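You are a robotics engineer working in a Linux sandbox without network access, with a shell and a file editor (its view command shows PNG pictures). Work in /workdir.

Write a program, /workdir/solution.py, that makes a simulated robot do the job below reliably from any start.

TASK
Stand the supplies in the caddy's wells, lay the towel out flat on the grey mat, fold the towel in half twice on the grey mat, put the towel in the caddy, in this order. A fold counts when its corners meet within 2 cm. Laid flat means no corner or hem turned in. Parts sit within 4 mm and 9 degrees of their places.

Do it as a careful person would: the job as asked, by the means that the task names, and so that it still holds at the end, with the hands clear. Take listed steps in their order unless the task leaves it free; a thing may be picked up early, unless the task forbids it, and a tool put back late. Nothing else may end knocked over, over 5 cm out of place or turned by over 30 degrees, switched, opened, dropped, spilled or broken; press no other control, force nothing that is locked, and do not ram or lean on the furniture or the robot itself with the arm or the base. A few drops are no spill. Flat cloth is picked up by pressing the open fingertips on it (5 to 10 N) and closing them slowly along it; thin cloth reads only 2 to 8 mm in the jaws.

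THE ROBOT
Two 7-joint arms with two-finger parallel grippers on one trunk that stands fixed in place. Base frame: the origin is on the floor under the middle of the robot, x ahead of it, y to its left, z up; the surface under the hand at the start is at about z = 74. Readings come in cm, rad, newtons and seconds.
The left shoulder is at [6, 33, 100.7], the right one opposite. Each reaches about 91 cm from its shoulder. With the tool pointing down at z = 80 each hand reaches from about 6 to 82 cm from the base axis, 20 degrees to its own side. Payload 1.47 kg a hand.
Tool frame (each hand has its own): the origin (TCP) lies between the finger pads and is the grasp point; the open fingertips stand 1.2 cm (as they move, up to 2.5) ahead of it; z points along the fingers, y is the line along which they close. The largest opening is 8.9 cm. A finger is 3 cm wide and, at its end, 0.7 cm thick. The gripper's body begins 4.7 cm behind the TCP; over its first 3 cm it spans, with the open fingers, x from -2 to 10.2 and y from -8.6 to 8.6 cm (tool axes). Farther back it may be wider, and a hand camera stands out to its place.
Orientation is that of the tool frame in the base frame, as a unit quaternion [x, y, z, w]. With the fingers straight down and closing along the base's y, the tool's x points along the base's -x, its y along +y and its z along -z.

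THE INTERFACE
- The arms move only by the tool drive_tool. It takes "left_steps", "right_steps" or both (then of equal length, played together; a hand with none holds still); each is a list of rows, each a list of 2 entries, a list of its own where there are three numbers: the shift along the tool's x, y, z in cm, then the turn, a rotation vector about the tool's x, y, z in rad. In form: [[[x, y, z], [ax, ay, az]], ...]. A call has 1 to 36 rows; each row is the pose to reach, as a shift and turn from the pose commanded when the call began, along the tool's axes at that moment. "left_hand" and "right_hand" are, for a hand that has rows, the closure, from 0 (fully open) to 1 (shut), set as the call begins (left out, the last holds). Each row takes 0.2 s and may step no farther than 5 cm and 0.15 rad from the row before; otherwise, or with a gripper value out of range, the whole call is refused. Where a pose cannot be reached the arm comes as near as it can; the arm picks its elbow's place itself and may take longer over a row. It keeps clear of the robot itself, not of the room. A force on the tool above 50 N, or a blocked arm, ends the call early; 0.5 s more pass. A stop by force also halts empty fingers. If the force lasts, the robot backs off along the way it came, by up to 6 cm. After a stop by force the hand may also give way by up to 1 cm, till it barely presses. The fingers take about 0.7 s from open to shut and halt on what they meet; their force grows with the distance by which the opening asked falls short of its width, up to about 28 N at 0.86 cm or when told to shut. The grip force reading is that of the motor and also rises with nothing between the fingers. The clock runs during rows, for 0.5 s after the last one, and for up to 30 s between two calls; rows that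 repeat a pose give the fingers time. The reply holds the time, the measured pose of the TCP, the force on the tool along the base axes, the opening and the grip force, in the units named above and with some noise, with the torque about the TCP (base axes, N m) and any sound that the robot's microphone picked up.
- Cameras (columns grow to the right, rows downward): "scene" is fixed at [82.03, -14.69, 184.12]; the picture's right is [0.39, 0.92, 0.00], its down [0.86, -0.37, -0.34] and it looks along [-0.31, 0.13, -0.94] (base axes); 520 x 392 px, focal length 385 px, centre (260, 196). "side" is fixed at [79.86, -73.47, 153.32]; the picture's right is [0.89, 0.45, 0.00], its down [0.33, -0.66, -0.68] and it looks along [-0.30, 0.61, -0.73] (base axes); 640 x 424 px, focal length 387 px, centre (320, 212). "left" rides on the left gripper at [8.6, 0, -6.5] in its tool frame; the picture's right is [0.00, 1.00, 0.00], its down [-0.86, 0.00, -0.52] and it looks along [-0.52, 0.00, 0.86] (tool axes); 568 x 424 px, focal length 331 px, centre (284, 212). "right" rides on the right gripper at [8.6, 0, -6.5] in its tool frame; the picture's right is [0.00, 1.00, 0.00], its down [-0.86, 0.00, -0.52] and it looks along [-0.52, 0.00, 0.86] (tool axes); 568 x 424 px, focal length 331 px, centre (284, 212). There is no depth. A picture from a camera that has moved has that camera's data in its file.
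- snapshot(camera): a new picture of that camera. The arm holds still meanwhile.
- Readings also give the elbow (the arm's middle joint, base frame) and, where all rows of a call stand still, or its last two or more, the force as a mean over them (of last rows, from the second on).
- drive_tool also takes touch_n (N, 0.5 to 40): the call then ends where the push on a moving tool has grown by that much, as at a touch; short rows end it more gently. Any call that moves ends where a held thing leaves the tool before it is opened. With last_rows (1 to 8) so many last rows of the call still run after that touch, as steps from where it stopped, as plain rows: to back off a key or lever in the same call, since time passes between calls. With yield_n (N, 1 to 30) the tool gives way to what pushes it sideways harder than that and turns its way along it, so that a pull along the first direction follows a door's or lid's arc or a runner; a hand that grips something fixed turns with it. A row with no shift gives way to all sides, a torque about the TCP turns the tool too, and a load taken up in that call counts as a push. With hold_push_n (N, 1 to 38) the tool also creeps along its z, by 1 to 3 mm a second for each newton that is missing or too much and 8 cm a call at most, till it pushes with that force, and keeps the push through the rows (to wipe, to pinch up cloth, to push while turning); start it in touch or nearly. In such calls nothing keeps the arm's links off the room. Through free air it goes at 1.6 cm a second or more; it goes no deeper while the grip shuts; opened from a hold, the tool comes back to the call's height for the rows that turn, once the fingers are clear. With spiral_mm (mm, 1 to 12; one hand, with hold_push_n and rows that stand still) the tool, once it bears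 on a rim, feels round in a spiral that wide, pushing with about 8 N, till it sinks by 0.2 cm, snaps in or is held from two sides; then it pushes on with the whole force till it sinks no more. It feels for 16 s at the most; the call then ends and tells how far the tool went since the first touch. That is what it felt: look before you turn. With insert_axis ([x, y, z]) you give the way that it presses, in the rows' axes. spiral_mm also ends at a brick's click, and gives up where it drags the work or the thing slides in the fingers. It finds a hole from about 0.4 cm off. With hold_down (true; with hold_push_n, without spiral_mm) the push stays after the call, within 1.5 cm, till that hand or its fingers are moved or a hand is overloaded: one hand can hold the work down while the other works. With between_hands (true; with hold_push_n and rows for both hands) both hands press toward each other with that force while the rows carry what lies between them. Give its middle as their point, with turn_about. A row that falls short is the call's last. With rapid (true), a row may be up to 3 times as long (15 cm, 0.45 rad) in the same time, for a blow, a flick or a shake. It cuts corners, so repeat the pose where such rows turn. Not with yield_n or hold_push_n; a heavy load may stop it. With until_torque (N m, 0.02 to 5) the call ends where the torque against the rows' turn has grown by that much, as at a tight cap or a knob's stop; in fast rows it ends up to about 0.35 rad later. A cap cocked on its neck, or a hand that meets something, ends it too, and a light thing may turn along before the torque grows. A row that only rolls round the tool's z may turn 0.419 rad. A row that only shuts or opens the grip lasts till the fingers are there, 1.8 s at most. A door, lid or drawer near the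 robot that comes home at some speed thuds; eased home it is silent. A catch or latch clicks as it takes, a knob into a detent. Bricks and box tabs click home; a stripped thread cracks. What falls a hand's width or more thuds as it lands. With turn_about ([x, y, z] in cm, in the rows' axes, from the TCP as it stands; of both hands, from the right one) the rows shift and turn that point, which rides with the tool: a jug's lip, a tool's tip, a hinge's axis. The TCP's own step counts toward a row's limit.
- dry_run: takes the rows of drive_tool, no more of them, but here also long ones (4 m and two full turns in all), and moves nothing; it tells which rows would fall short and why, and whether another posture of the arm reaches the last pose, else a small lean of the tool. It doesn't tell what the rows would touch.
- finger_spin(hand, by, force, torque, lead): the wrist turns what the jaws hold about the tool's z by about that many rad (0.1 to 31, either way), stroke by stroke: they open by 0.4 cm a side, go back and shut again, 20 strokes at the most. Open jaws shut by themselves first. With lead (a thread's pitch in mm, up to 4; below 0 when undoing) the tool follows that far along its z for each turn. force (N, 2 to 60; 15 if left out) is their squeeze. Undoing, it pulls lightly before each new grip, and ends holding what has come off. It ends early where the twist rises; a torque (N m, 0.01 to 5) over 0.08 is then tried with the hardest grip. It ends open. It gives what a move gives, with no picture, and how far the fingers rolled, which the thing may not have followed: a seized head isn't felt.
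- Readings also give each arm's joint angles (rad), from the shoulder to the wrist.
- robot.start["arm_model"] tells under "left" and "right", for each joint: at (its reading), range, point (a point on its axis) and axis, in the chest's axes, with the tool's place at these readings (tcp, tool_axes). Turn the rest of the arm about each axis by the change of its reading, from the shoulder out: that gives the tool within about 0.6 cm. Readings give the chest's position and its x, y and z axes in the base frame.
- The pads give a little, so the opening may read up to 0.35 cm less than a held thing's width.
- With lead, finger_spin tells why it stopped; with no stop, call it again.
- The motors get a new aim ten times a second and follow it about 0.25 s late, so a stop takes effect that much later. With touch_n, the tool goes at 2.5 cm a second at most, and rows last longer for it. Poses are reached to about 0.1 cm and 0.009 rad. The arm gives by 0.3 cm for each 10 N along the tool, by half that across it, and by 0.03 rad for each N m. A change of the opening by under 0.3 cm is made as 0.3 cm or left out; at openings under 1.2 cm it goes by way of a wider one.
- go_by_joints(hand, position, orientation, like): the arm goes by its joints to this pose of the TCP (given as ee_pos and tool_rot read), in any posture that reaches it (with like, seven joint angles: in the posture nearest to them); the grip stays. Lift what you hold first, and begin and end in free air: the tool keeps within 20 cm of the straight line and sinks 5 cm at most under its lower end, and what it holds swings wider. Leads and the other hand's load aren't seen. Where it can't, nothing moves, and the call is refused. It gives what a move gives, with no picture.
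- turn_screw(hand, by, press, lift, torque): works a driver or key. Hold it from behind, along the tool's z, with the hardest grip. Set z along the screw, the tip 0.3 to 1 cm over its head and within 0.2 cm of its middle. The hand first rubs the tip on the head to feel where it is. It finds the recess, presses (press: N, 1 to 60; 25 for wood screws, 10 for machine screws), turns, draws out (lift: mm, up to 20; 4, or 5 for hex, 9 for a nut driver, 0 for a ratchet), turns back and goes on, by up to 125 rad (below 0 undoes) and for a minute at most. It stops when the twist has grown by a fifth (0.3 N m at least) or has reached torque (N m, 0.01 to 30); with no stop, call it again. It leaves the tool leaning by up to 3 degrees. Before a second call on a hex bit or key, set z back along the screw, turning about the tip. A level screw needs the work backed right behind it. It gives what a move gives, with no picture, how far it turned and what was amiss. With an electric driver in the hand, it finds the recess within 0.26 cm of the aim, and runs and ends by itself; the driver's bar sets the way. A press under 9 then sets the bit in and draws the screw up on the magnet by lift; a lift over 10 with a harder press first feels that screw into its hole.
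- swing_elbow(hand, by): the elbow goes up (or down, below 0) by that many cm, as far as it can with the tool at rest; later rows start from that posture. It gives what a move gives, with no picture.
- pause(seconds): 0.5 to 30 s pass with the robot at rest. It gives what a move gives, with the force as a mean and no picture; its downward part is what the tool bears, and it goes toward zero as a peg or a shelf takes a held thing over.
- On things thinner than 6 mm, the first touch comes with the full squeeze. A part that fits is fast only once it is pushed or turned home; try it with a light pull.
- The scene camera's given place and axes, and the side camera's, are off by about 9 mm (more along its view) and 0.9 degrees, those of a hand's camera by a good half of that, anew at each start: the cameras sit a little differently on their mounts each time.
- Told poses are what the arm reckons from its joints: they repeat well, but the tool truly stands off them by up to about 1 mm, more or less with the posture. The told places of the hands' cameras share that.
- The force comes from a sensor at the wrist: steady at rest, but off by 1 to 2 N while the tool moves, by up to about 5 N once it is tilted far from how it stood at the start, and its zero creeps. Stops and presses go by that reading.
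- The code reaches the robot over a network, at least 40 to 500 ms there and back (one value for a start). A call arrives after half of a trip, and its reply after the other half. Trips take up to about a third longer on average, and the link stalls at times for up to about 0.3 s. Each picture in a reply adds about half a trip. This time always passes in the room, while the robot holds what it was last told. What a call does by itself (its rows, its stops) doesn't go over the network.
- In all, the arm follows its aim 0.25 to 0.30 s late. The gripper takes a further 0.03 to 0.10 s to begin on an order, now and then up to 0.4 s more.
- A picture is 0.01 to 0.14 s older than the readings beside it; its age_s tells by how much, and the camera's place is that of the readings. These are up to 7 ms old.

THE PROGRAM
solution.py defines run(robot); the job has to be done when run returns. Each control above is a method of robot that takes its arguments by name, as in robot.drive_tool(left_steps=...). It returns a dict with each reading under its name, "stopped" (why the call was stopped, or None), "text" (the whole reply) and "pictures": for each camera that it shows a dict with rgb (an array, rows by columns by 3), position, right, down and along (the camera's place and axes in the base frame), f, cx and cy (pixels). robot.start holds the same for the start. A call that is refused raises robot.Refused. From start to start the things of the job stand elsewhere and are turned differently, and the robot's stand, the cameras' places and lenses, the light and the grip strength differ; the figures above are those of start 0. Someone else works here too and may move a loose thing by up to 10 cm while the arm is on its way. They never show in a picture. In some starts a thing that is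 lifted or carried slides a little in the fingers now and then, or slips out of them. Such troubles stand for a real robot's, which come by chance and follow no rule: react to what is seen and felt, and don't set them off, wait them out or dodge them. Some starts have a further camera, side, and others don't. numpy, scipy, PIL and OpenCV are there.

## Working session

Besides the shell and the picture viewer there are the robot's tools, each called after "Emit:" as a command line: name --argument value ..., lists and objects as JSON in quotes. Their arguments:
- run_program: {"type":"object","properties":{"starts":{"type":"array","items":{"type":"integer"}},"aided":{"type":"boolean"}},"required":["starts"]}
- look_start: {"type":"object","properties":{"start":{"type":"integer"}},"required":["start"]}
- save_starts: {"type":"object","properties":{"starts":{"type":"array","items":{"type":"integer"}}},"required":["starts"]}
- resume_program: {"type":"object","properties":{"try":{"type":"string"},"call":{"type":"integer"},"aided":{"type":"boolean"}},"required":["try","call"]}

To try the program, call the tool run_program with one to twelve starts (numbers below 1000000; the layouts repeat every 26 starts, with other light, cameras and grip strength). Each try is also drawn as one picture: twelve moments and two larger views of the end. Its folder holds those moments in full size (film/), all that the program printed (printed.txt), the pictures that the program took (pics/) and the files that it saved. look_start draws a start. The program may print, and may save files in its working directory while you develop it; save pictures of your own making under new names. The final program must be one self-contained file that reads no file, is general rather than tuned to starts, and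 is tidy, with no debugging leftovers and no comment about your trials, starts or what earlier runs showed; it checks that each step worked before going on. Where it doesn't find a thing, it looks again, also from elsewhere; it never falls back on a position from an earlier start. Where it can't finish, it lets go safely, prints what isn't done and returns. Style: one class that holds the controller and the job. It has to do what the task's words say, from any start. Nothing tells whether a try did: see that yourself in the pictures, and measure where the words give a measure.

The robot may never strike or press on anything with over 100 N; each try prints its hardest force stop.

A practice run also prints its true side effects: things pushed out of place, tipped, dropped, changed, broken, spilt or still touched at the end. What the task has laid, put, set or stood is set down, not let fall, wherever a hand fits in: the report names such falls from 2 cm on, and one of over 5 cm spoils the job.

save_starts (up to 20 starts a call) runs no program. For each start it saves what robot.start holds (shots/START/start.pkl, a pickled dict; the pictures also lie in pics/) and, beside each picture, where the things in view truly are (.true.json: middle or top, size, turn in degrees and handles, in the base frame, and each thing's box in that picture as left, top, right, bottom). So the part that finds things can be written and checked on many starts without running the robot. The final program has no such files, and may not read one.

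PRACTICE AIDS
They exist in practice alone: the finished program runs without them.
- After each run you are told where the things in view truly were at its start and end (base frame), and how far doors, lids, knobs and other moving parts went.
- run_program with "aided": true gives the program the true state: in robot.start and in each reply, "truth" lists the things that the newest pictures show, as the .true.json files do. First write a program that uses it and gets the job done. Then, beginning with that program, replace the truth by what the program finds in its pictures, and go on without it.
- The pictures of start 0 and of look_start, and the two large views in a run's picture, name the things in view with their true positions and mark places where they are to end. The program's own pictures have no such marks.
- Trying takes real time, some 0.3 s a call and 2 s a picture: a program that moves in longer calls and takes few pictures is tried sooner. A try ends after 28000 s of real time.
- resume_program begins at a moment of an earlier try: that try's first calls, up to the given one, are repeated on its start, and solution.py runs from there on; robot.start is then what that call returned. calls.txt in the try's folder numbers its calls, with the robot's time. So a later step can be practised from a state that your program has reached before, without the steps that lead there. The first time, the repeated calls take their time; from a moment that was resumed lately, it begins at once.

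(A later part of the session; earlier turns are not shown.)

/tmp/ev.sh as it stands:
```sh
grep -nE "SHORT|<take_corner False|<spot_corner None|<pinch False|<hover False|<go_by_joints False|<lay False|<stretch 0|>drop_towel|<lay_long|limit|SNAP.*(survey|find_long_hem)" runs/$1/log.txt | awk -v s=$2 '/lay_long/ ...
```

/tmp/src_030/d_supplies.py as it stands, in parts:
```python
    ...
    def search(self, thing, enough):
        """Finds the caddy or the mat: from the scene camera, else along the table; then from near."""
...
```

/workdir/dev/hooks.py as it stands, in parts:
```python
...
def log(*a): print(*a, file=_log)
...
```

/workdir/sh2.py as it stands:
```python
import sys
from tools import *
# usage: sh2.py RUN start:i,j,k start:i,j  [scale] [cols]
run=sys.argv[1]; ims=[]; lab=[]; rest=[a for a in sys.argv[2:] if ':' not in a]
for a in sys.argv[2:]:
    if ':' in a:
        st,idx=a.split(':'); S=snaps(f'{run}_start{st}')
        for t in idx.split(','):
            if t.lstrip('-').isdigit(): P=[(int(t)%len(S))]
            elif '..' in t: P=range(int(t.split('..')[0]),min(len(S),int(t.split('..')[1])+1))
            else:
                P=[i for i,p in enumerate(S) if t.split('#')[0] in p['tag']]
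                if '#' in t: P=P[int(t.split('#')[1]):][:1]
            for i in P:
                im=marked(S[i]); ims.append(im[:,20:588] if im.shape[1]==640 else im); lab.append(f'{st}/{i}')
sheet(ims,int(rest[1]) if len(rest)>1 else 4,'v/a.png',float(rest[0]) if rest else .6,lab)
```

Emit:
run_program --starts '[25,51,77,103,129,155,181,20,46,72]' --aided true

```text
start 25: the program ran to its end; ended at 640 s after 302 calls; force stops 0; side effects: pc towel is still touched; picture: runs/032_start25/film.png
truly, at the start (base frame, cm): receiver battery middle [48.6, 0.6, 76.8], turned 14.0 degrees; shaft oiler middle [37.5, 3.7, 78.1], turned -2.0 degrees; spares case middle [66.7, -1.1, 76.3], turned 2.0 degrees; grease pot middle [79.6, -7.2, 76.3], turned -75.0 degrees; cell tester middle [33.1, -1.5, 77.2], turned -175.0 degrees; towel middle [73.2, -25.7, 76.4], its own corners [[74.4, -18.1, 74.3], [66.1, -25.5, 74.4], [66.8, -38.0, 74.5], [79.1, -17.0, 76.7]], 23% lying open; grey mat top [54.0, -59.2, 74.0], turned 90.0 degrees; caddy top [44.5, -24.6, 74.4], turned 90.0 degrees; propeller nozzle middle [41.5, 49.0, 75.8], turned -90.0 degrees; spinner nut middle [38.5, 36.0, 75.2], turned -90.0 degrees; knurled nut middle [38.5, 30.0, 74.9], turned -90.0 degrees; pond caddy middle [44.5, -21.2, 75.5], turned -90.0 degrees; chipped propeller middle [38.5, 23.0, 75.3], turned -90.0 degrees
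truly, at the end (base frame, cm): receiver battery middle [48.6, 0.6, 76.8], turned 14.0 degrees; shaft oiler middle [37.5, 3.7, 78.1], turned -2.0 degrees; spares case middle [66.7, -1.1, 76.3], turned 2.0 degrees; grease pot middle [79.6, -7.2, 76.3], turned -75.0 degrees; cell tester middle [33.1, -1.5, 77.2], turned -175.0 degrees; towel middle [56.5, -61.2, 74.8], its own corners [[75.4, -75.4, 76.2], [55.0, -63.5, 74.5], [41.3, -43.6, 75.0], [58.2, -52.3, 74.3]], 59% lying open; grey mat top [54.0, -59.2, 74.0], turned 90.0 degrees; caddy top [44.5, -24.6, 74.4], turned 90.0 degrees; pond caddy middle [44.5, -21.2, 75.5], turned -90.0 degrees; teal t-shirt middle [52.6, -93.2, 76.6], its own corners (two of the hem, then the upper outer ends) [[47.5, -103.5, 74.2], [45.8, -86.2, 74.7], [51.5, -89.1, 74.1], [52.3, -97.8, 74.1]], the middle of its top edge [54.0, -86.3, 75.1], 22% lying open
23n L h3 h0 S 73n L h1 h10 S 68n L c!l DROP387 52n L h6 h1 S 95n T 91n L TIME {'short': 3}

start 51: the program ran to its end; ended at 643 s after 290 calls; force stops 0; side effects: none; picture: runs/032_start51/film.png
truly, at the start (base frame, cm): receiver battery middle [48.6, 0.6, 76.8], turned 14.0 degrees; shaft oiler middle [37.5, 3.7, 78.1], turned -2.0 degrees; spares case middle [66.7, -1.1, 76.3], turned 2.0 degrees; grease pot middle [79.6, -7.2, 76.3], turned -75.0 degrees; cell tester middle [33.1, -1.5, 77.2], turned -175.0 degrees; towel middle [73.2, -25.7, 76.4], its own corners [[74.4, -18.1, 74.3], [66.1, -25.5, 74.4], [66.8, -38.0, 74.5], [79.1, -17.0, 76.7]], 23% lying open; grey mat top [54.0, -59.2, 74.0], turned 90.0 degrees; caddy top [44.5, -24.6, 74.4], turned 90.0 degrees; scrap tray middle [55.5, 16.0, 75.5], turned -90.0 degrees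; knurled nut middle [38.5, 16.0, 74.9], turned -90.0 degrees; pond caddy middle [44.5, -21.2, 75.5], turned -90.0 degrees; chipped propeller middle [38.5, 23.0, 75.3], turned -90.0 degrees; knurled nut middle [38.5, 30.0, 74.9], turned -90.0 degrees
truly, at the end (base frame, cm): receiver battery middle [48.6, 0.6, 76.8], turned 14.0 degrees; shaft oiler middle [37.5, 3.7, 78.1], turned -2.0 degrees; spares case middle [66.7, -1.1, 76.3], turned 2.0 degrees; grease pot middle [79.6, -7.2, 76.3], turned -75.0 degrees; cell tester middle [33.1, -1.5, 77.2], turned -175.0 degrees; towel middle [48.8, -57.9, 75.5], its own corners [[59.0, -57.8, 75.6], [56.4, -79.1, 75.7], [54.8, -61.8, 76.6], [43.9, -37.1, 74.3]], 35% lying open; grey mat top [54.0, -59.2, 74.0], turned 90.0 degrees; caddy top [44.5, -24.6, 74.4], turned 90.0 degrees; teal t-shirt middle [52.6, -93.2, 76.6], its own corners (two of the hem, then the upper outer ends) [[47.5, -103.5, 74.2], [45.8, -86.2, 74.7], [51.5, -89.1, 74.1], [52.3, -97.8, 74.1]], the middle of its top edge [54.0, -86.2, 75.1], 22% lying open; propeller nozzle middle [41.5, 49.0, 75.8], turned -90.0 degrees; spinner nut middle [38.5, 36.0, 75.2], turned -90.0 degrees
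23n L h6 h4 DROP156 69n L h6 h2 DROP255 49n L h7 h1 S 81n T 81n c!r DROP492 81n L h7 h8 DROP589 54n c!r DROP599 54n L TIME {}

start 77: the program ran to its end; ended at 640 s after 253 calls; force stops 0; side effects: pc towel is still touched; picture: runs/032_start77/film.png
truly, at the start (base frame, cm): receiver battery middle [48.6, 0.6, 76.8], turned 14.0 degrees; shaft oiler middle [37.5, 3.7, 78.1], turned -2.0 degrees; spares case middle [66.7, -1.1, 76.3], turned 2.0 degrees; grease pot middle [79.6, -7.2, 76.3], turned -75.0 degrees; cell tester middle [33.1, -1.5, 77.2], turned -175.0 degrees; towel middle [73.2, -25.7, 76.4], its own corners [[74.4, -18.2, 74.3], [66.1, -25.5, 74.4], [66.8, -38.0, 74.5], [79.1, -17.1, 76.7]], 23% lying open; grey mat top [54.0, -59.2, 74.0], turned 90.0 degrees; caddy top [44.5, -24.6, 74.4], turned 90.0 degrees; scrap tray middle [55.5, 16.0, 75.5], turned -90.0 degrees; knurled nut middle [38.5, 16.0, 74.9], turned -90.0 degrees; pond caddy middle [44.5, -21.2, 75.5], turned -90.0 degrees; chipped propeller middle [38.5, 23.0, 75.3], turned -90.0 degrees
truly, at the end (base frame, cm): receiver battery middle [48.6, 0.6, 76.8], turned 14.0 degrees; shaft oiler middle [37.5, 3.7, 78.1], turned -2.0 degrees; spares case middle [66.7, -1.1, 76.3], turned 2.0 degrees; grease pot middle [79.6, -7.2, 76.3], turned -75.0 degrees; cell tester middle [33.1, -1.5, 77.2], turned -175.0 degrees; towel middle [51.3, -59.5, 75.2], its own corners [[68.2, -75.8, 74.5], [49.8, -74.4, 74.3], [41.8, -42.5, 76.8], [60.7, -54.3, 74.8]], 47% lying open; grey mat top [54.0, -59.2, 74.0], turned 90.0 degrees; caddy top [44.5, -24.6, 74.4], turned 90.0 degrees; pond caddy middle [44.5, -21.2, 75.5], turned -90.0 degrees; propeller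 nozzle middle [41.5, 49.0, 75.8], turned -90.0 degrees; spinner nut middle [38.5, 36.0, 75.2], turned -90.0 degrees
23n L h2 h1 S 81n T 99f L h1 h3 S 71n L c!l DROP529 43n L TIME {'short': 5}

start 103: the program ran to its end; ended at 641 s after 267 calls; force stops 0; side effects: pc towel is still touched; picture: runs/032_start103/film.png
truly, at the start (base frame, cm): receiver battery middle [48.6, 0.6, 76.8], turned 14.0 degrees; shaft oiler middle [37.5, 3.7, 78.1], turned -2.0 degrees; spares case middle [66.7, -1.1, 76.3], turned 2.0 degrees; grease pot middle [79.6, -7.2, 76.3], turned -75.0 degrees; cell tester middle [33.1, -1.5, 77.2], turned -175.0 degrees; towel middle [73.2, -25.7, 76.4], its own corners [[74.4, -18.1, 74.3], [66.1, -25.5, 74.4], [66.8, -38.0, 74.5], [79.1, -17.0, 76.7]], 23% lying open; grey mat top [54.0, -59.2, 74.0], turned 90.0 degrees; caddy top [44.5, -24.6, 74.4], turned 90.0 degrees; scrap tray middle [55.5, 16.0, 75.5], turned -90.0 degrees; knurled nut middle [38.5, 16.0, 74.9], turned -90.0 degrees; chipped propeller middle [38.5, 23.0, 75.3], turned -90.0 degrees; pond caddy middle [44.5, -21.2, 75.5], turned -90.0 degrees; knurled nut middle [38.5, 30.0, 74.9], turned -90.0 degrees
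truly, at the end (base frame, cm): receiver battery middle [48.6, 0.6, 76.8], turned 14.0 degrees; shaft oiler middle [37.5, 3.7, 78.1], turned -2.0 degrees; spares case middle [66.7, -1.1, 76.3], turned 2.0 degrees; grease pot middle [79.6, -7.2, 76.3], turned -75.0 degrees; cell tester middle [33.1, -1.5, 77.2], turned -175.0 degrees; towel middle [53.9, -59.3, 74.6], its own corners [[35.9, -41.7, 75.3], [64.5, -45.4, 74.6], [65.5, -82.6, 74.6], [67.1, -56.2, 74.9]], 55% lying open; grey mat top [54.0, -59.2, 74.0], turned 90.0 degrees; caddy top [44.5, -24.6, 74.4], turned 90.0 degrees; teal t-shirt middle [52.6, -93.2, 76.5], its own corners (two of the hem, then the upper outer ends) [[47.5, -103.5, 74.2], [45.8, -86.2, 74.7], [51.5, -89.1, 74.1], [52.3, -97.8, 74.1]], the middle of its top edge [54.0, -86.2, 75.0], 22% lying open; pond caddy middle [44.5, -21.2, 75.5], turned -90.0 degrees
23n L h4 h4 S 89n T 99n L h4 h1 S 91n T 89n L c!r DROP487 43n L L! DROP552 25n L TIME {}

start 129: the program ran to its end; ended at 642 s after 275 calls; force stops 0; side effects: none; picture: runs/032_start129/film.png
truly, at the start (base frame, cm): receiver battery middle [48.6, 0.6, 76.8], turned 14.0 degrees; shaft oiler middle [37.5, 3.7, 78.1], turned -2.0 degrees; spares case middle [66.7, -1.1, 76.3], turned 2.0 degrees; grease pot middle [79.6, -7.2, 76.3], turned -75.0 degrees; cell tester middle [33.1, -1.5, 77.2], turned -175.0 degrees; towel middle [73.2, -25.7, 76.4], its own corners [[74.4, -18.1, 74.3], [66.1, -25.5, 74.4], [66.8, -38.0, 74.5], [79.1, -17.0, 76.7]], 23% lying open; grey mat top [54.0, -59.2, 74.0], turned 90.0 degrees; caddy top [44.5, -24.6, 74.4], turned 90.0 degrees; knurled nut middle [38.5, 16.0, 74.9], turned -90.0 degrees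; scrap tray middle [55.5, 16.0, 75.5], turned -90.0 degrees; chipped propeller middle [38.5, 23.0, 75.3], turned -90.0 degrees; pond caddy middle [44.5, -21.2, 75.5], turned -90.0 degrees; knurled nut middle [38.5, 30.0, 74.9], turned -90.0 degrees; spinner nut middle [38.5, 36.0, 75.2], turned -90.0 degrees
truly, at the end (base frame, cm): receiver battery middle [48.6, 0.6, 76.8], turned 14.0 degrees; shaft oiler middle [37.5, 3.7, 78.1], turned -2.0 degrees; spares case middle [66.7, -1.1, 76.3], turned 2.0 degrees; grease pot middle [79.6, -7.2, 76.3], turned -75.0 degrees; cell tester middle [33.1, -1.5, 77.2], turned -175.0 degrees; towel middle [52.4, -60.7, 75.2], its own corners [[58.8, -51.4, 74.5], [37.1, -41.2, 74.5], [54.8, -55.8, 74.3], [60.0, -84.1, 76.9]], 51% lying open; grey mat top [54.0, -59.2, 74.0], turned 90.0 degrees; caddy top [44.5, -24.6, 74.4], turned 90.0 degrees; propeller nozzle middle [41.5, 49.0, 75.8], turned -90.0 degrees; spinner nut middle [38.5, 36.0, 75.2], turned -90.0 degrees
23n L h4 h1 S 77n L c!l DROP304 73n L h1 h7 S 48n L h1 h8 S 46n L c!r DROP619 51n c!r DROP622 51n c!r DROP624 51n c!r DROP626 51n c!r DROP628 51n c!r DROP630 51n c!r DROP633 51n c!r DROP635 51n c!r DROP637 51n c!r DROP640 51n c!r DROP642 TIME {}

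start 155: the program ran to its end; ended at 631 s after 285 calls; force stops 0; side effects: none; picture: runs/032_start155/film.png
truly, at the start (base frame, cm): receiver battery middle [48.6, 0.6, 76.8], turned 14.0 degrees; shaft oiler middle [37.5, 3.7, 78.1], turned -2.0 degrees; spares case middle [66.7, -1.1, 76.3], turned 2.0 degrees; grease pot middle [79.6, -7.2, 76.3], turned -75.0 degrees; cell tester middle [33.1, -1.5, 77.2], turned -175.0 degrees; towel middle [73.2, -25.7, 76.4], its own corners [[74.4, -18.1, 74.3], [66.1, -25.5, 74.4], [66.8, -38.0, 74.5], [79.1, -17.0, 76.7]], 23% lying open; grey mat top [54.0, -59.2, 74.0], turned 90.0 degrees; caddy top [44.5, -24.6, 74.4], turned 90.0 degrees; knurled nut middle [38.5, 16.0, 74.9], turned -90.0 degrees; scrap tray middle [55.5, 16.0, 75.5], turned -90.0 degrees; chipped propeller middle [38.5, 23.0, 75.3], turned -90.0 degrees; pond caddy middle [44.5, -21.2, 75.5], turned -90.0 degrees; knurled nut middle [38.5, 30.0, 74.9], turned -90.0 degrees; spinner nut middle [38.5, 36.0, 75.2], turned -90.0 degrees
truly, at the end (base frame, cm): receiver battery middle [48.6, 0.6, 76.8], turned 14.0 degrees; shaft oiler middle [37.5, 3.7, 78.1], turned -2.0 degrees; spares case middle [66.7, -1.1, 76.3], turned 2.0 degrees; grease pot middle [79.6, -7.2, 76.3], turned -75.0 degrees; cell tester middle [33.1, -1.5, 77.2], turned -175.0 degrees; towel middle [45.4, -24.1, 76.3], its own corners [[53.4, -33.1, 75.8], [53.3, -32.0, 77.3], [53.5, -30.9, 74.7], [53.2, -32.6, 74.7]], 22% lying open; grey mat top [54.0, -59.2, 74.0], turned 90.0 degrees; caddy top [44.4, -24.4, 74.4], turned 90.0 degrees; pond caddy middle [44.5, -21.0, 75.5], turned -90.0 degrees; propeller nozzle middle [41.5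, 49.0, 75.8], turned -90.0 degrees; spinner nut middle [38.5, 36.0, 75.2], turned -90.0 degrees
23n L h2 h1 S 84n T 93n A 89n T 96n A 100f t=473 [-0.1  0.4] 
 f1 0.5,0.7 0.3,1.5 ok o0.49 | f2 0.5,0.8 0.7,0.4 0.2,0.2 z2.4 R0.9 ok | f2 0.6,0.8 0.8,0.4 0.3,0.0 z2.3 R1.0 ok | f2 0.5,0.8 0.7,0.5 0.3,-0.1 z2.3 R0.9 ok slid 0.5,0.8 0.7,0.5 0.3,-0.1 z2.3 R0.9 left0 o1.04 G 
 bin True -0.3,-1.7 -0.1,-2.2 -0.2,-1.1 z3.3 R2.2 a255 [-9.1 -8.5] [9.6 8.7] t=630
 {}

start 181: the program ran to its end; ended at 127 s after 58 calls; force stops 0; side effects: none; picture: runs/032_start181/film.png
truly, at the start (base frame, cm): receiver battery middle [48.6, 0.6, 76.8], turned 14.0 degrees; shaft oiler middle [37.5, 3.7, 78.1], turned -2.0 degrees; spares case middle [66.7, -1.1, 76.3], turned 2.0 degrees; grease pot middle [79.6, -7.2, 76.3], turned -75.0 degrees; cell tester middle [33.1, -1.5, 77.2], turned -175.0 degrees; towel middle [73.2, -25.7, 76.4], its own corners [[74.4, -18.2, 74.3], [66.1, -25.5, 74.4], [66.8, -38.0, 74.5], [79.1, -17.1, 76.7]], 23% lying open; grey mat top [54.0, -59.2, 74.0], turned 90.0 degrees; caddy top [44.5, -24.6, 74.4], turned 90.0 degrees; propeller nozzle middle [41.5, 49.0, 75.8], turned -90.0 degrees; pond caddy middle [44.5, -21.2, 75.5], turned -90.0 degrees; spinner nut middle [38.5, 36.0, 75.2], turned -90.0 degrees; knurled nut middle [38.5, 30.0, 74.9], turned -90.0 degrees; chipped propeller middle [38.5, 23.0, 75.3], turned -90.0 degrees
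truly, at the end (base frame, cm): receiver battery middle [48.6, 0.6, 76.8], turned 14.0 degrees; shaft oiler middle [37.5, 3.7, 78.1], turned -2.0 degrees; spares case middle [66.7, -1.1, 76.3], turned 2.0 degrees; grease pot middle [79.6, -7.2, 76.3], turned -75.0 degrees; cell tester middle [33.1, -1.5, 77.2], turned -175.0 degrees; towel middle [42.6, 25.1, 76.3], its own corners [[27.6, 22.2, 74.2], [52.8, 28.9, 75.3], [53.0, 36.2, 80.8], [39.5, 35.4, 74.4]], 32% lying open; grey mat top [54.0, -59.2, 74.0], turned 90.0 degrees; caddy top [44.5, -24.6, 74.4], turned 90.0 degrees
23n L ERR the towel was not found {}

start 20: the program ran to its end; ended at 641 s after 301 calls; force stops 0; side effects: pc towel is still touched; picture: runs/032_start20/film.png
truly, at the start (base frame, cm): receiver battery middle [62.4, 5.2, 76.8], turned 92.0 degrees; shaft oiler middle [29.1, 2.7, 78.1], turned -62.0 degrees; spares case middle [55.0, 3.0, 76.3], turned -164.0 degrees; grease pot middle [39.8, 5.1, 76.3], turned 91.0 degrees; cell tester middle [46.9, 2.3, 77.2], turned 133.0 degrees; towel middle [68.8, -21.1, 76.4], its own corners [[70.8, -13.6, 74.3], [61.6, -20.3, 74.5], [61.8, -33.4, 74.6], [75.1, -13.4, 76.4]], 22% lying open; grey mat top [49.0, -54.2, 74.0], turned 90.0 degrees; caddy top [39.5, -19.6, 74.4], turned 90.0 degrees; pond caddy middle [39.5, -16.2, 75.5], turned -90.0 degrees; scrap tray middle [50.5, 21.0, 75.5], turned -90.0 degrees; knurled nut middle [33.5, 21.0, 74.9], turned -90.0 degrees; chipped propeller middle [33.5, 28.0, 75.3], turned -90.0 degrees
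truly, at the end (base frame, cm): receiver battery middle [62.4, 5.2, 76.8], turned 92.0 degrees; shaft oiler middle [29.1, 2.7, 78.1], turned -62.0 degrees; spares case middle [55.0, 3.0, 76.3], turned -164.0 degrees; grease pot middle [39.8, 5.1, 76.3], turned 91.0 degrees; cell tester middle [46.9, 2.3, 77.2], turned 133.0 degrees; towel middle [53.6, -57.0, 75.2], its own corners [[48.0, -48.3, 74.3], [40.5, -38.9, 76.6], [54.4, -57.9, 74.3], [67.6, -75.8, 78.0]], 49% lying open; grey mat top [49.0, -54.2, 74.0], turned 90.0 degrees; caddy top [39.5, -19.6, 74.4], turned 90.0 degrees; teal t-shirt middle [47.6, -88.2, 76.6], its own corners (two of the hem, then the upper outer ends) [[42.5, -98.5, 74.2], [40.8, -81.2, 74.7], [46.5, -84.1, 74.1], [47.3, -92.8, 74.1]], the middle of its top edge [49.0, -81.2, 75.1], 22% lying open; pond caddy middle [39.5, -16.2, 75.5], turned -90.0 degrees; folded teal t-shirt middle [46.0, -114.3, 75.0], turned -91.0 degrees; folded teal t-shirt middle [45.0, -114.7, 77.1], turned -89.0 degrees
22n L h5 h1 S 85n T 96n A 99f t=301 [ 2.9 -0.5] 
 f1 0.5,0.4 -0.1,1.4 ok o0.47 | f2 0.6,0.4 0.0,0.4 -0.7,-1.3 z3.1 R2.1 ok | f2 0.5,0.4 0.0,0.4 -0.6,-1.3 z3.1 R2.0 ok slid 0.5,0.4 0.0,0.4 -0.6,-1.3 z3.1 R2.0 left0 o1.27 G 
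 bin True 1.9,-0.1 2.6,0.1 2.3,0.5 z4.0 R2.6 a258 [-8.1 -8. ] [10.6  8.8] t=423
 23n L L h1 h9 S 56n L TIME {}

start 46: the program ran to its end; ended at 644 s after 303 calls; force stops 0; side effects: pc towel is still touched; picture: runs/032_start46/film.png
truly, at the start (base frame, cm): receiver battery middle [62.4, 5.2, 76.8], turned 92.0 degrees; shaft oiler middle [29.1, 2.7, 78.1], turned -62.0 degrees; spares case middle [55.0, 3.0, 76.3], turned -164.0 degrees; grease pot middle [39.8, 5.1, 76.3], turned 91.0 degrees; cell tester middle [46.9, 2.3, 77.2], turned 133.0 degrees; towel middle [68.8, -21.1, 76.4], its own corners [[70.8, -13.6, 74.3], [61.6, -20.3, 74.5], [61.8, -33.4, 74.6], [75.1, -13.4, 76.4]], 22% lying open; grey mat top [49.0, -54.2, 74.0], turned 90.0 degrees; caddy top [39.5, -19.6, 74.4], turned 90.0 degrees; scrap tray middle [50.5, 21.0, 75.5], turned -90.0 degrees; knurled nut middle [33.5, 21.0, 74.9], turned -90.0 degrees; pond caddy middle [39.5, -16.2, 75.5], turned -90.0 degrees; chipped propeller middle [33.5, 28.0, 75.3], turned -90.0 degrees; knurled nut middle [33.5, 35.0, 74.9], turned -90.0 degrees; leaflet middle [75.4, 38.0, 87.3], turned -90.0 degrees
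truly, at the end (base frame, cm): receiver battery middle [62.4, 5.2, 76.8], turned 92.0 degrees; shaft oiler middle [29.1, 2.7, 78.1], turned -62.0 degrees; spares case middle [55.0, 3.0, 76.3], turned -164.0 degrees; grease pot middle [39.8, 5.1, 76.3], turned 91.0 degrees; cell tester middle [46.9, 2.3, 77.2], turned 133.0 degrees; towel middle [43.5, -54.3, 74.4], its own corners [[29.2, -35.1, 74.7], [57.0, -33.3, 74.3], [59.9, -72.8, 74.4], [29.6, -75.4, 75.4]], 95% lying open; grey mat top [49.0, -54.2, 74.0], turned 90.0 degrees; caddy top [39.5, -19.6, 74.4], turned 90.0 degrees; teal t-shirt middle [47.6, -88.2, 76.6], its own corners (two of the hem, then the upper outer ends) [[42.5, -98.5, 74.2], [40.8, -81.2, 74.7], [46.5, -84.1, 74.1], [47.3, -92.8, 74.1]], the middle of its top edge [48.9, -81.3, 75.1], 22% lying open; pond caddy middle [39.5, -16.2, 75.5], turned -90.0 degrees
22n L h5 h5 S 79n T 98f t=257 [-0.2 -0.9] 
 f1 0.3,0.7 0.3,1.6 ok o0.6 | f2 0.4,0.7 0.2,-0.5 -0.2,-1.0 z2.1 R1.8 ok | f2 0.4,0.7 0.0,-0.3 0.1,-3.0 z2.0 R3.7 ok | f2 0.4,0.7 0.1,-0.4 0.2,-3.1 z2.0 R3.8 ok slid 0.4,0.7 0.1,-0.4 0.2,-3.1 z2.0 R3.8 left0 o1.04 G 
 bin True 1.1,-0.1 0.4,0.2 -2.2,-0.9 z2.0 R3.4 a287 [-9.5 -8.3] [10.   9.5] t=393
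 24n L L L h1 h7 S 89n TIME {'short': 2}

start 72: the program ran to its end; ended at 641 s after 293 calls; force stops 0; side effects: pc towel is still touched; picture: runs/032_start72/film.png
truly, at the start (base frame, cm): receiver battery middle [62.4, 5.2, 76.8], turned 92.0 degrees; shaft oiler middle [29.1, 2.7, 78.1], turned -62.0 degrees; spares case middle [55.0, 3.0, 76.3], turned -164.0 degrees; grease pot middle [39.8, 5.1, 76.3], turned 91.0 degrees; cell tester middle [46.9, 2.3, 77.2], turned 133.0 degrees; towel middle [68.8, -21.1, 76.4], its own corners [[70.8, -13.6, 74.3], [61.6, -20.3, 74.5], [61.8, -33.4, 74.6], [75.1, -13.4, 76.4]], 22% lying open; grey mat top [49.0, -54.2, 74.0], turned 90.0 degrees; caddy top [39.5, -19.6, 74.4], turned 90.0 degrees; pond caddy middle [39.5, -16.2, 75.5], turned -90.0 degrees; knurled nut middle [33.5, 21.0, 74.9], turned -90.0 degrees; scrap tray middle [50.5, 21.0, 75.5], turned -90.0 degrees; chipped propeller middle [33.5, 28.0, 75.3], turned -90.0 degrees
truly, at the end (base frame, cm): receiver battery middle [62.4, 5.2, 76.8], turned 92.0 degrees; shaft oiler middle [29.1, 2.7, 78.1], turned -62.0 degrees; spares case middle [55.0, 3.0, 76.3], turned -164.0 degrees; grease pot middle [39.8, 5.1, 76.3], turned 91.0 degrees; cell tester middle [46.9, 2.3, 77.2], turned 133.0 degrees; towel middle [40.9, -53.5, 78.9], its own corners [[31.1, -72.5, 90.6], [53.6, -74.0, 74.7], [55.9, -34.7, 74.6], [32.8, -33.4, 90.8]], 77% lying open; grey mat top [49.0, -54.2, 74.0], turned 90.0 degrees; caddy top [39.5, -19.6, 74.4], turned 90.0 degrees; pond caddy middle [39.5, -16.2, 75.5], turned -90.0 degrees; teal t-shirt middle [47.6, -88.2, 76.6], its own corners (two of the hem, then the upper outer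 ends) [[42.5, -98.5, 74.2], [40.8, -81.2, 74.7], [46.5, -84.1, 74.1], [47.3, -92.8, 74.1]], the middle of its top edge [49.0, -81.3, 75.1], 22% lying open
22n L h6 h1 S 100f t=185 [ 6.1 -0.4] 
 f1 -0.2,0.5 -0.1,1.2 ok o0.45 | f2 -0.1,0.5 -0.3,0.5 -0.4,-0.5 z2.2 R1.0 ok | f2 -0.1,0.4 -0.4,0.4 -0.4,-0.7 z2.2 R1.1 ok slid -0.1,0.4 -0.4,0.4 -0.4,-0.7 z2.2 R1.1 left0 o1.15 G 
 bin True 0.8,0.0 1.8,0.2 0.7,0.2 z2.5 R1.8 a260 [-7.2 -8.6] [11.  10.3] t=319
 23n L L h4 h1 S 95n T 92n A 100f t=607 [ 3.7 -0.4] TIME {'short': 2}
```

```bash
cd /workdir && sed -n '/>find_diagonal/,$p' runs/032_start181/log.txt | cut -c1-220; python3 sh2.py 032 181:14..24 0.6 4
```

```text
 >find_diagonal array(506, 2)
  >take_heap array(506, 2)
   >go_by_joints right [ 25.   -57.    36.     2.24   0.     0.  ]
   <go_by_joints True
   >take_corner left [ 67.03 -14.63] [-0.17 -0.99] [ 0.99 -0.17]
    >hover left [ 66.75 -14.85   8.13   2.97   0.37  -0.16] 4.00
     >go_by_joints left [ 66.75 -14.85  24.13   2.97   0.4   -0.19]
     <go_by_joints True
      drive l n=7 t=77 o=4.00>4.0 [ 66.72 -14.92   8.16   2.97   0.37  -0.16] F [0.3 0.2 0. ] q [ 0.7  0.9  0.   1.2 -0.2  0.7  0.6] 
    <hover True
    >spot_corner left [ 67.03 -14.63] [-0.58  0.82] 7 1
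      SNAP 14 left take_corner/spot_corner wall=108 [ 28.2 -44.4   0.3  19.9 -51.7   0.4  20.6 -64.2   0.5  32.9 -43.3   2.7] 0.23
    <spot_corner [ 66.91 -14.61]
    >pinch left [ 69.34 -16.04   1.12   2.97   0.36  -0.16] 4.00 None
      drive l n=4 t=81 o=4.00>4.0 [ 69.13 -15.93   1.55   2.97   0.39  -0.19] F [ 0.2  0.4 -0.1] q [ 0.7  1.1  0.   1.  -0.2  0.6  0.6] touch_n 
      drive l n=5 t=83 o=None>4.04 [ 69.6  -16.28   0.93   2.97   0.39  -0.19] F [-2.6  1.6  5.9] q [ 0.7  1.2  0.   0.9 -0.2  0.6  0.6] hold_push_n 
      drive l n=2 t=84 o=0>0.36 [ 69.77 -16.4    0.95   2.98   0.39  -0.19] F [-1.6  2.   7.2] q [ 0.7  1.2  0.   0.9 -0.2  0.6  0.6] hold_push_n 
      drive l n=2 t=86 o=None>0.32 [ 68.55 -15.51   2.44   2.97   0.36  -0.16] F [0.7 0.1 0.1] q [ 0.7  1.1  0.   1.  -0.2  0.7  0.6] 
    <pinch True
   <take_corner True
  <take_heap True
  >lay_long
    drive l n=36 t=94 o=None>0.28 [69.89 54.38 54.16  2.37  0.67  0.23] F [ 0.4  0.2 -0.4] q [-0.3  0.3 -0.1  1.   0.   1.1 -1.1] 
    drive l n=1 t=95 o=None>0.28 [69.87 54.63 53.98  2.36  0.67  0.23] F [ 0.7  0.1 -0.9] q [-0.3  0.3 -0.1  1.1  0.   1.1 -1.1] 
    drive l n=25 t=100 o=None>0.28 [29.2  12.95  2.19  2.37 -0.   -0.  ] F [ 0.7  0.5 -0.1] q [ 0.2 -0.2  0.5  2.8  0.2  0.5 -0.2] 
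    drive l n=2 t=102 o=3.00>3.0 [29.19 12.97  2.19  2.37 -0.   -0.  ] F [ 0.1  0.1 -0.4] q [ 0.2 -0.2  0.5  2.8  0.2  0.5 -0.2] 
    drive l n=5 t=103 o=None>3.0 [29.18 12.97 12.16  2.37  0.   -0.  ] F [ 0.8  0.2 -0.5] q [ 0.3 -0.5  0.4  2.7  0.3  0.9 -0.3] 
  <lay_long True
   drive l n=18 t=108 o=8.90>8.88 [43.05 31.48 46.29  3.14  0.4  -0.03] F [0.6 0.1 0.1] q [-0.  -0.6  0.   2.   0.1  1.4 -0. ] 
   SNAP 15 left find_diagonal/survey wall=214 [-18.6  -4.    0.2   6.6   2.7   1.3   6.8  10.    6.8  -6.7   9.2   0.4] 0.32
   drive l n=4 t=110 o=8.90>8.88 [43.37 29.2  46.22  3.14  0.39 -0.06] F [0.3 0.4 0. ] q [-0.  -0.6  0.1  2.   0.1  1.4  0. ] 
   SNAP 16 left find_diagonal/survey wall=216 [-18.6  -4.    0.2   6.6   2.7   1.3   6.8  10.    6.8  -6.7   9.2   0.4] 0.32
  >go_by_joints left [25.   57.   36.    4.04  0.    0.  ]
  <go_by_joints True
   drive r n=18 t=116 o=8.90>8.88 [ 67.59 -28.55  46.03   3.14   0.45   0.04] F [0.2 0.  0.4] q [-0.4  0.2  0.6  1.3 -0.1  1.3  0.1] 
   SNAP 17 right find_diagonal/survey wall=225 [-18.6  -4.    0.2   6.6   2.7   1.3   6.8  10.    6.8  -6.7   9.2   0.4] 0.32
   drive r n=10 t=119 o=8.90>8.88 [ 42.45 -26.79  46.01   3.14   0.39   0.11] F [0.  0.  0.3] q [-0.5 -0.7  0.3  2.   0.4  1.4 -0.1] 
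   SNAP 18 right find_diagonal/survey wall=230 [-18.6  -4.    0.2   6.6   2.7   1.3   6.8  10.    6.8  -6.7   9.2   0.4] 0.32
  >go_by_joints right [ 25.   -57.    36.     2.24   0.     0.  ]
  <go_by_joints True
   drive l n=20 t=126 o=8.90>8.88 [67.81 14.3  45.5   3.15  0.42 -0.17] F [ 0.   0.3 -0.5] q [-0.2  0.4  0.7  1.1 -0.3  1.3  0.4] 
   SNAP 19 left find_diagonal/survey wall=240 [-18.6  -4.    0.2   6.6   2.7   1.3   6.8  10.    6.8  -6.7   9.2   0.4] 0.32
```

View /workdir/v/a.png

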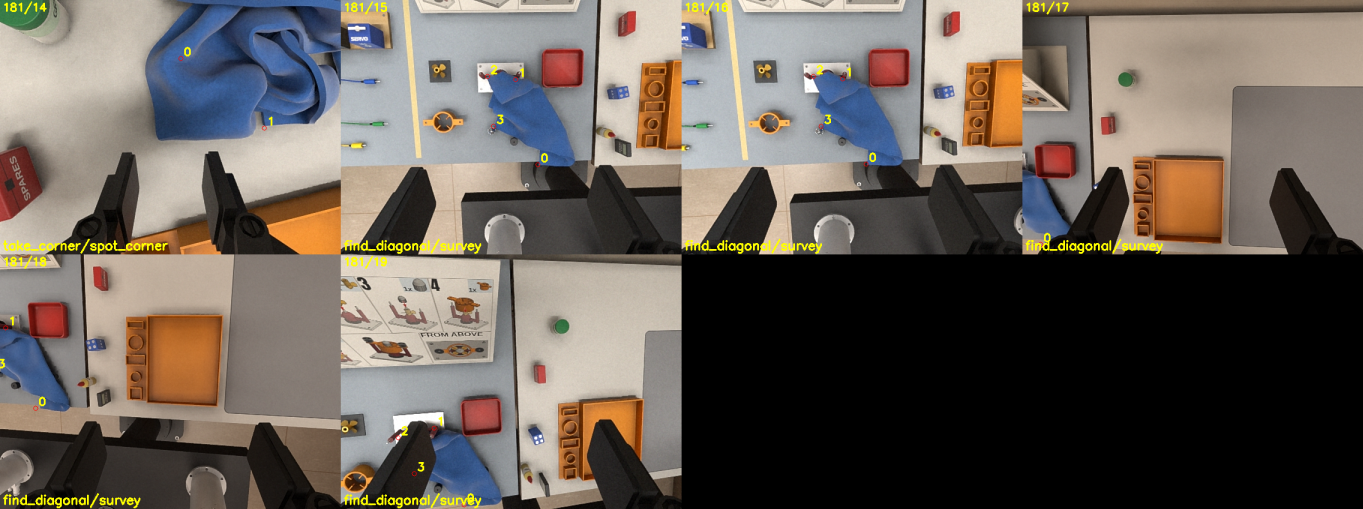

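```bash
cd /workdir && sed -n '/<search/,/BED/p' runs/032_start181/log.txt | grep -E "search|<locate|<fit|SNAP|BED" | cut -c1-160; for d in runs/02[5-8]_start* runs/03[02]_start*; do [ -f $d/log.txt ] && awk -v d=$d '/>search 0.15/{f=1;g=""} f&&/<locate/{g=g" "$NF} f&&/<search/{print d,g,$NF;f=0}' $d/log.txt; done | sed 's/score=//g; s/}//g; s/runs.//' | awk '{printf "%s | ", $0} NR%4==0{print ""}'; python3 sh2.py 032 181:9..13 0.8 3
```

```text
<search {place=[ 44.74 -21.54   0.  ] turn=(yaw0 z[0. 0. 1.]) score=0.56}
>search 0.15
  SNAP 9 scene find_mat/search wall=64 
  <fit {place=[11.55 -6.34  0.  ] turn=(yaw91 z[0. 0. 1.]) score=0.25}
 <locate {place=[11.55 -6.34  0.  ] turn=(yaw91 z[0. 0. 1.]) score=0.25}
  SNAP 10 left find_mat/search wall=74 
  <fit {place=[48.27 29.26  0.  ] turn=(yaw-90 z[0. 0. 1.]) score=0.30}
 <locate {place=[48.27 29.26  0.  ] turn=(yaw-90 z[0. 0. 1.]) score=0.30}
  SNAP 11 left find_mat/search wall=79 
  SNAP 12 left find_mat/search wall=86 
 <fit {place=[48.67 28.77  0.  ] turn=(yaw-90 z[0. 0. 1.]) score=0.23}
 <fit {place=[46.17 26.24  0.  ] turn=(yaw0 z[0. 0. 1.]) score=0.23}
 <fit {place=[48.66 28.77  0.  ] turn=(yaw90 z[0. 0. 1.]) score=0.23}
 <fit {place=[52.57 26.29  0.  ] turn=(yaw-180 z[0. 0. 1.]) score=0.23}
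<search {place=[46.17 26.24  0.  ] turn=(yaw0 z[0. 0. 1.]) score=0.23}
BED [-2.  0.]
025_start54  0.64 0.53 | 025_start55  0.64 0.52 | 025_start57  0.48 0.42 | 025_start59  0.62 0.63 | 
025_start62  0.62 0.40 | 025_start63  0.43 0.46 | 025_start64  0.66 0.62 | 025_start65  0.37 0.45 | 
025_start66  0.66 0.62 | 025_start72  0.57 0.32 | 025_start76  0.58 0.46 | 026_start78  0.62 0.53 | 
026_start79  0.67 0.60 | 026_start80  0.70 0.65 | 026_start81  0.66 0.46 | 026_start83  0.60 0.27 | 
026_start84  0.36 0.42 | 026_start85  0.60 0.38 | 026_start87  0.64 0.29 | 026_start88  0.61 0.52 | 
026_start91  0.52 0.47 | 026_start92  0.35 0.70 | 026_start95  0.55 0.52 | 027_start104  0.58 0.41 | 
027_start105  0.62 0.31 | 027_start106  0.46 0.52 | 027_start107  0.54 0.61 | 027_start109  0.61 0.28 | 
027_start110  0.63 0.64 | 027_start111  0.64 0.45 | 027_start113  0.61 0.28 | 027_start114  0.46 0.63 | 
027_start117  0.46 0.46 | 027_start118  0.67 0.60 | 027_start121  0.57 0.62 | 028_start108  0.37 0.47 | 
028_start112  0.59 0.30 | 028_start115  0.63 0.65 | 028_start116  0.56 0.50 | 028_start119  0.69 0.49 | 
028_start120  0.70 0.65 | 028_start122  0.38 0.49 | 028_start124  0.55 0.34 | 028_start127  0.64 0.51 | 
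028_start128  0.57 0.32 | 028_start129  0.68 0.63 | 028_start143  0.58 0.35 | 030_start131  0.66 0.59 | 
030_start134  0.57 0.31 | 030_start136  0.47 0.47 | 030_start142  0.39 0.33 | 030_start144  0.63 0.38 | 
030_start147  0.54 0.60 | 030_start150  0.39 0.45 | 030_start154  0.52 0.43 | 030_start155  0.54 0.30 | 
030_start169  0.38 0.29 | 030_start176  0.42 0.66 | 030_start181  0.41 0.43 | 032_start103  0.53 0.34 | 
032_start129  0.68 0.62 | 032_start155  0.55 0.39 | 032_start181  0.25 0.30 0.23 | 032_start20  0.38 0.64 | 
032_start25  0.62 0.33 | 032_start46  0.45 0.31 | 032_start51  0.63 0.53 | 032_start72  0.57 0.33 | 
032_start77  0.42 0.36 | 
```

View /workdir/v/a.png

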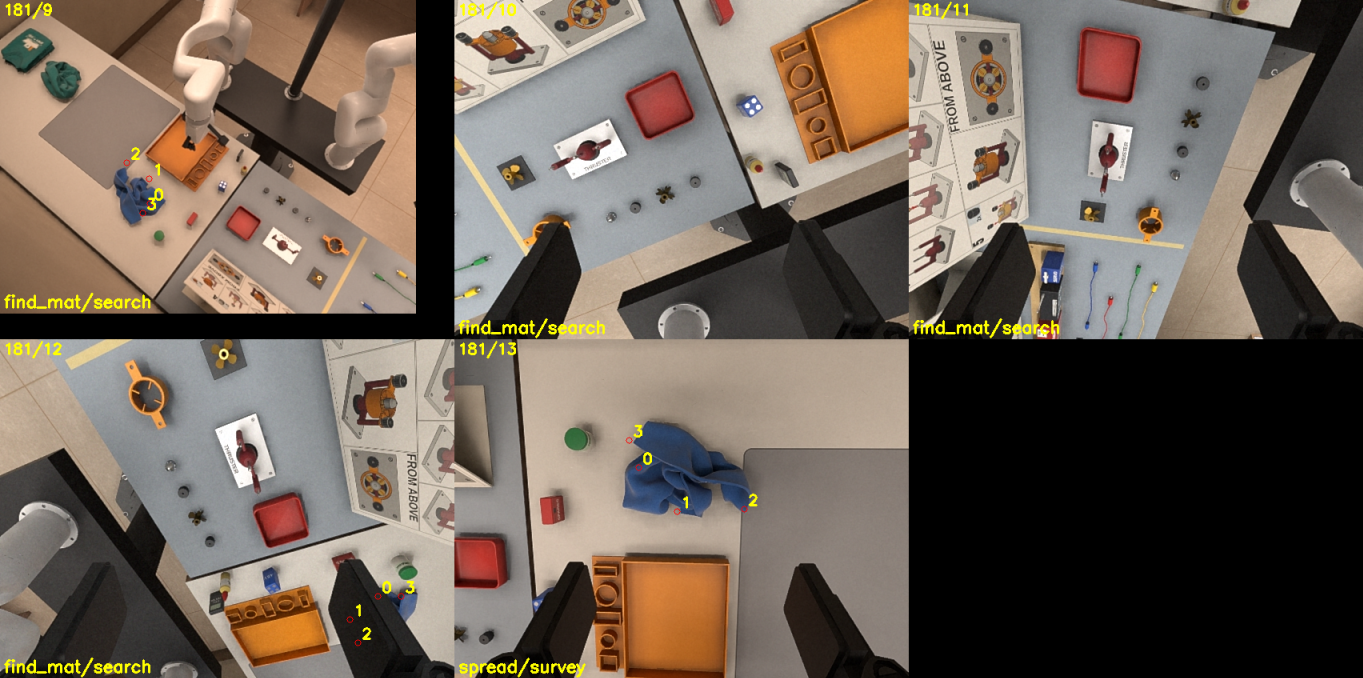

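```bash
cd /workdir && cat > dev/t20.py <<'E'
import re,glob,sys,numpy as np
for d in sorted(sum([glob.glob(f'runs/{r}_start*') for r in sys.argv[1:]],[])):
    try: L=open(d+'/log.txt').read()
    except: continue
    L=re.sub(r'\n (?=\[)',' ',L); last=''; print(d); op={}
    for l in L.split('\n'):
        if '>lay ' in l: last={'True':'T','False':'A','False True':'S'}[l.strip()[5:]]; o0=dict(op)
        if '<stretch' in l: w=l.split()[-1]
        m=re.search(r'drive (\w) .*?>([\d.]+) ',l)
        if m: op[m.group(1)]=m.group(2)
        if 'SNAP' in l: sn=l.split()[1]
        if '<measure' in l and last:
            g=lambda k: np.array([float(x) for x in re.findall(r'-?\d+\.?\d*',re.search(k+r'=(\[\[.*?\]\]|\[.*?\]|[\d.]+)',l).group(1))])
            print('  ',sn,last,w,o0.get('l'),o0.get('r'),g('sides').round(1),g('bows').round(1),g('angles').round().astype(int),int(g('area')[0]),g('local').round().astype(int)); last=''
E
python3 dev/t20.py 032; for s in 25 51 77 103 129; do echo $s; sh /tmp/ev.sh 032_start$s 90 | grep -vE "SNAP|lay_long True|drop_towel" | head -14; done
```

```text
runs/032_start103
   19 S 35.00 0.28 0.28 [39.9 28.4 38.6 26. ] [1.6 0.9 0.7 1. ] [121  92  95  85] 1108 [-21  21 -20 -19   8 -17   5  21]
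   23 T 37.49 0.55 0.28 [38.1 31.6 39.7 30.9] [1.1 0.2 0.9 0.8] [103  86  95 100] 1224 [-26  20 -26 -18   6 -17   5  23]
   30 S 33.38 0.32 0.28 [39.3 28.6 39.  25.4] [3.  1.8 1.6 2.6] [111  91  95  88] 1144 [-22  22 -22 -18   7 -17   3  22]
   34 T 34.25 0.53 0.28 [38.5 31.5 37.7 25.1] [0.8 0.6 1.9 1.3] [97 86 99 65] 1112 [-27  20 -25 -18   7 -14  -2  22]
runs/032_start129
   19 S 33.55 0.4 0.26 [29.1 30.7 37.3 27.9] [0.8 1.3 1.8 1.6] [136  93  91  77] 955 [-21  13 -23 -16   8 -17   5  21]
   34 S 32.65 0.26 0.26 [44.1 24.2 37.7  3.7] [4.2 2.9 2.2 0.4] [ 93  94  99 139] 582 [  0  21 -18 -20   6 -18   4  20]
   41 S 33.24 0.26 0.26 [43.1 24.  38.   3.3] [4.5 2.4 1.4 0.4] [ 95  94 102 129] 568 [  0  20 -19 -19   5 -18   3  20]
runs/032_start155
   21 S 35.00 0.29 0.29 [38.7 27.2 38.2 25.5] [0.5 1.3 0.8 1. ] [100 101  93  80] 1020 [-21  22 -20 -17   7 -17   4  21]
   25 T 36.18 0.35 0.29 [38.6 28.5 39.8 27.8] [0.3 0.5 0.9 0.5] [102 100 102  98] 1132 [-24  21 -24 -17   5 -17   3  23]
   29 A 35.61 0.35 0.29 [38.8 27.4 39.4 27.6] [0.5 0.2 0.4 0.5] [100  99 104  94] 1089 [-23  22 -24 -17   4 -18   5  22]
   33 T 35.73 0.32 0.32 [38.6 29.6 40.4 31.4] [0.8 0.6 0.9 0.2] [ 91  95  85 100] 1196 [-24  21 -24 -17   6 -19   7  22]
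   37 A 36.14 0.32 0.32 [39.2 31.2 39.1 31.3] [0.5 0.4 0.4 0.1] [ 97 100  95  89] 1238 [-24  22 -24 -18   7 -18   7  22]
runs/032_start181
runs/032_start20
   19 S 35.28 0.65 0.32 [37.2 31.3 38.5 25.9] [3.3 0.3 1.  3.6] [100 100  92  53] 1076 [-11  17 -15 -20  16 -20  14  18]
   23 T 35.69 0.44 0.4 [39.  29.4 39.8 28.5] [1.6 0.4 0.8 0.4] [90 98 95 94] 1193 [-20  20 -21 -19   9 -19   9  20]
   26 A 36.38 0.21 0.32 [39.8 31.1 39.3 31.6] [1.2 0.4 0.5 0.4] [96 97 88 85] 1244 [-18  20 -18 -20  13 -20  14  19]
   49 S 33.09 0.29 0.29 [47.2 31.4 38.3  0.6] [2.8 0.3 1.8 0.1] [55 98 89 50] 690 [ 13  19 -17 -17  14 -19  14  19]
runs/032_start25
   19 S 33.65 0.33 0.27 [29.5 29.6 36.8 27. ] [0.5 0.9 1.8 2. ] [108  98  94 103] 905 [-23  13 -21 -16   9 -16   3  21]
   26 S 33.21 0.39 0.27 [34.8 21.7 35.8 18.4] [7.6 0.3 0.5 3.3] [129 112  95 132] 851 [-15  17 -16 -17   6 -17   4  18]
   41 S 34.82 0.45 0.24 [38.8 31.5 38.5 26.1] [3.5 0.4 0.4 0.3] [123  93  94  99] 1189 [-17  23 -25 -15   7 -16   9  22]
   45 T 36.18 0.45 0.27 [39.3 31.  37.3 27.1] [1.4 0.3 1.  0.8] [ 97  79  99 118] 1129 [-29  21 -23 -18   8 -12  -2  24]
runs/032_start46
   20 S 33.56 0.48 0.28 [33.4 31.4 37.4 25.9] [4.1 0.4 1.4 4.4] [101  95  94  58] 968 [-10  13 -16 -20  16 -19  15  18]
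   24 T 35.84 0.28 0.48 [39.3 30.6 39.5 31.2] [0.5 0.6 0.8 0.3] [97 87 99 94] 1227 [-19  20 -22 -19   8 -21  12  18]
   50 S 32.31 0.28 0.24 [39.3 31.5 36.6 25.8] [2.3 0.6 1.6 1.7] [105  97 103  73] 1111 [-11  22 -19 -17  12 -20  15  17]
runs/032_start51
   33 S 33.11 0.44 0.33 [40.8 28.  39.4 21.7] [2.4 0.8 1.5 2.6] [93 86 96 51] 1028 [-20  21 -22 -20   6 -18   2  22]
   37 T 35.67 0.48 0.55 [38.7 27.7 40.  25.6] [2.6 0.6 0.5 0.8] [98 78 96 92] 1004 [-24  20 -29 -18  -1 -19   1  21]
runs/032_start72
   19 S 35.56 0.32 0.35 [39.2 31.5 39.  30.8] [1.1 0.5 0.4 0.3] [101 101  97  94] 1244 [-14  19 -15 -20  17 -20  16  19]
   43 S 34.16 0.35 0.29 [39.2 31.1 38.9 28.9] [1.8 0.3 0.4 2.4] [103 101  97  69] 1188 [-13  21 -16 -18  15 -19  16  20]
   47 T 37.43 0.29 0.29 [38.9 28.7 41.2 29.6] [0.8 0.7 0.8 0.2] [97 94 98 97] 1161 [-20  18 -19 -20   9 -22   9  20]
   50 A 37.39 0.32 0.29 [39.7 31.7 39.4 31.5] [0.8 0.2 0.6 0.2] [99 97 88 92] 1257 [-17  20 -18 -20  14 -21  15  19]
runs/032_start77
   19 S 35.08 0.47 0.31 [39.2 26.  40.1 22.6] [0.8 0.8 1.5 0.4] [103  99  95 114] 1001 [-16  24 -20 -15   6 -18   7  22]
   23 T 33.88 0.39 0.31 [38.3 30.2 39.4 31. ] [0.3 0.8 0.8 0.3] [ 94 103  99  99] 1221 [-26  22 -24 -16   6 -17   5  22]
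   33 S 28.69 0.31 0.29 [32.8 28.3 29.  29.2] [0.4 1.1 2.6 1. ] [105  95 113  95] 874 [-26  21 -25 -11   4 -13   3  16]
25
402: <pinch False
415: <pinch False
428: <pinch False
430: <take_corner False
437:SHORT {'left': ([ 41.03, -44.36, 30. , 1.49, 0.5 , -0.85])} ['left hand row 5 (row 5: the arm would meet the other arm; short by 1.6 cm and 0.0 rad)']
439:SHORT {'left': ([ 47.05, -44.37, 30.24, 1.49, 0.5 , -0.85])} ['left hand row 1 (row 1: the arm would meet the other arm; short by 3.0 cm and 0.0 rad)']
441:SHORT {'left': ([ 41.06, -44.38, 30. , 1.48, 0.49, -0.85])} ['left hand row 1 (row 1: the arm would meet the other arm; short by 2.8 cm and 0.0 rad)']
51
491: <pinch False
504: <pinch False
517: <pinch False
519: <take_corner False
644: <take_corner False
77
260:SHORT {'left': ([ 26.05, -41.29, 11.41, 1.57, 0.11, -0.33]), 'right': ([ 25.96, -74.45, 10.9 , 1.56, -0. , -0. ])} ['left hand row 5 (row 5: the arm would meet the other arm; short by 0.6 cm and 0.0 rad)']
263:SHORT {'left': ([ 26.03, -41.3 , 30. , 1.57, 0.11, -0.33])} ['left hand row 1 (row 1: the arm would meet the other arm; short by 3.9 cm and 0.0 rad)']
322: <go_by_joints False
333: <pinch False
338: <go_by_joints False
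349: <pinch False
488:SHORT {'left': ([ 36.62, -38.67, 8.39, 2.66, 0.48, -0.36])} ['left hand row 3 (row 3: the arm would meet the other arm; short by 3.1 cm and 0.0 rad)']
493:SHORT {'left': ([ 36.62, -38.67, 8.39, 2.66, 0.48, -0.36])} ['left hand row 2 (row 2: the arm would meet the other arm; short by 1.1 cm and 0.0 rad)']
494: <hover False
495: <take_corner False
502:SHORT {'left': ([ 36.62, -38.61, 30. , 2.66, 0.48, -0.36])} ['left hand row 3 (row 3: the arm would meet the other arm; short by 3.0 cm and 0.0 rad)']
530: <pinch False
566: <pinch False
103
320: <go_by_joints False
498: <take_corner False
554: <lay_long False
614: <go_by_joints False
129
265: <pinch False
278: <pinch False
291: <pinch False
293: <take_corner False
598: <take_corner False
615: <take_corner False
633: <take_corner False
651: <take_corner False
669: <take_corner False
687: <take_corner False
705: <take_corner False
723: <take_corner False
741: <take_corner False
759: <take_corner False
```

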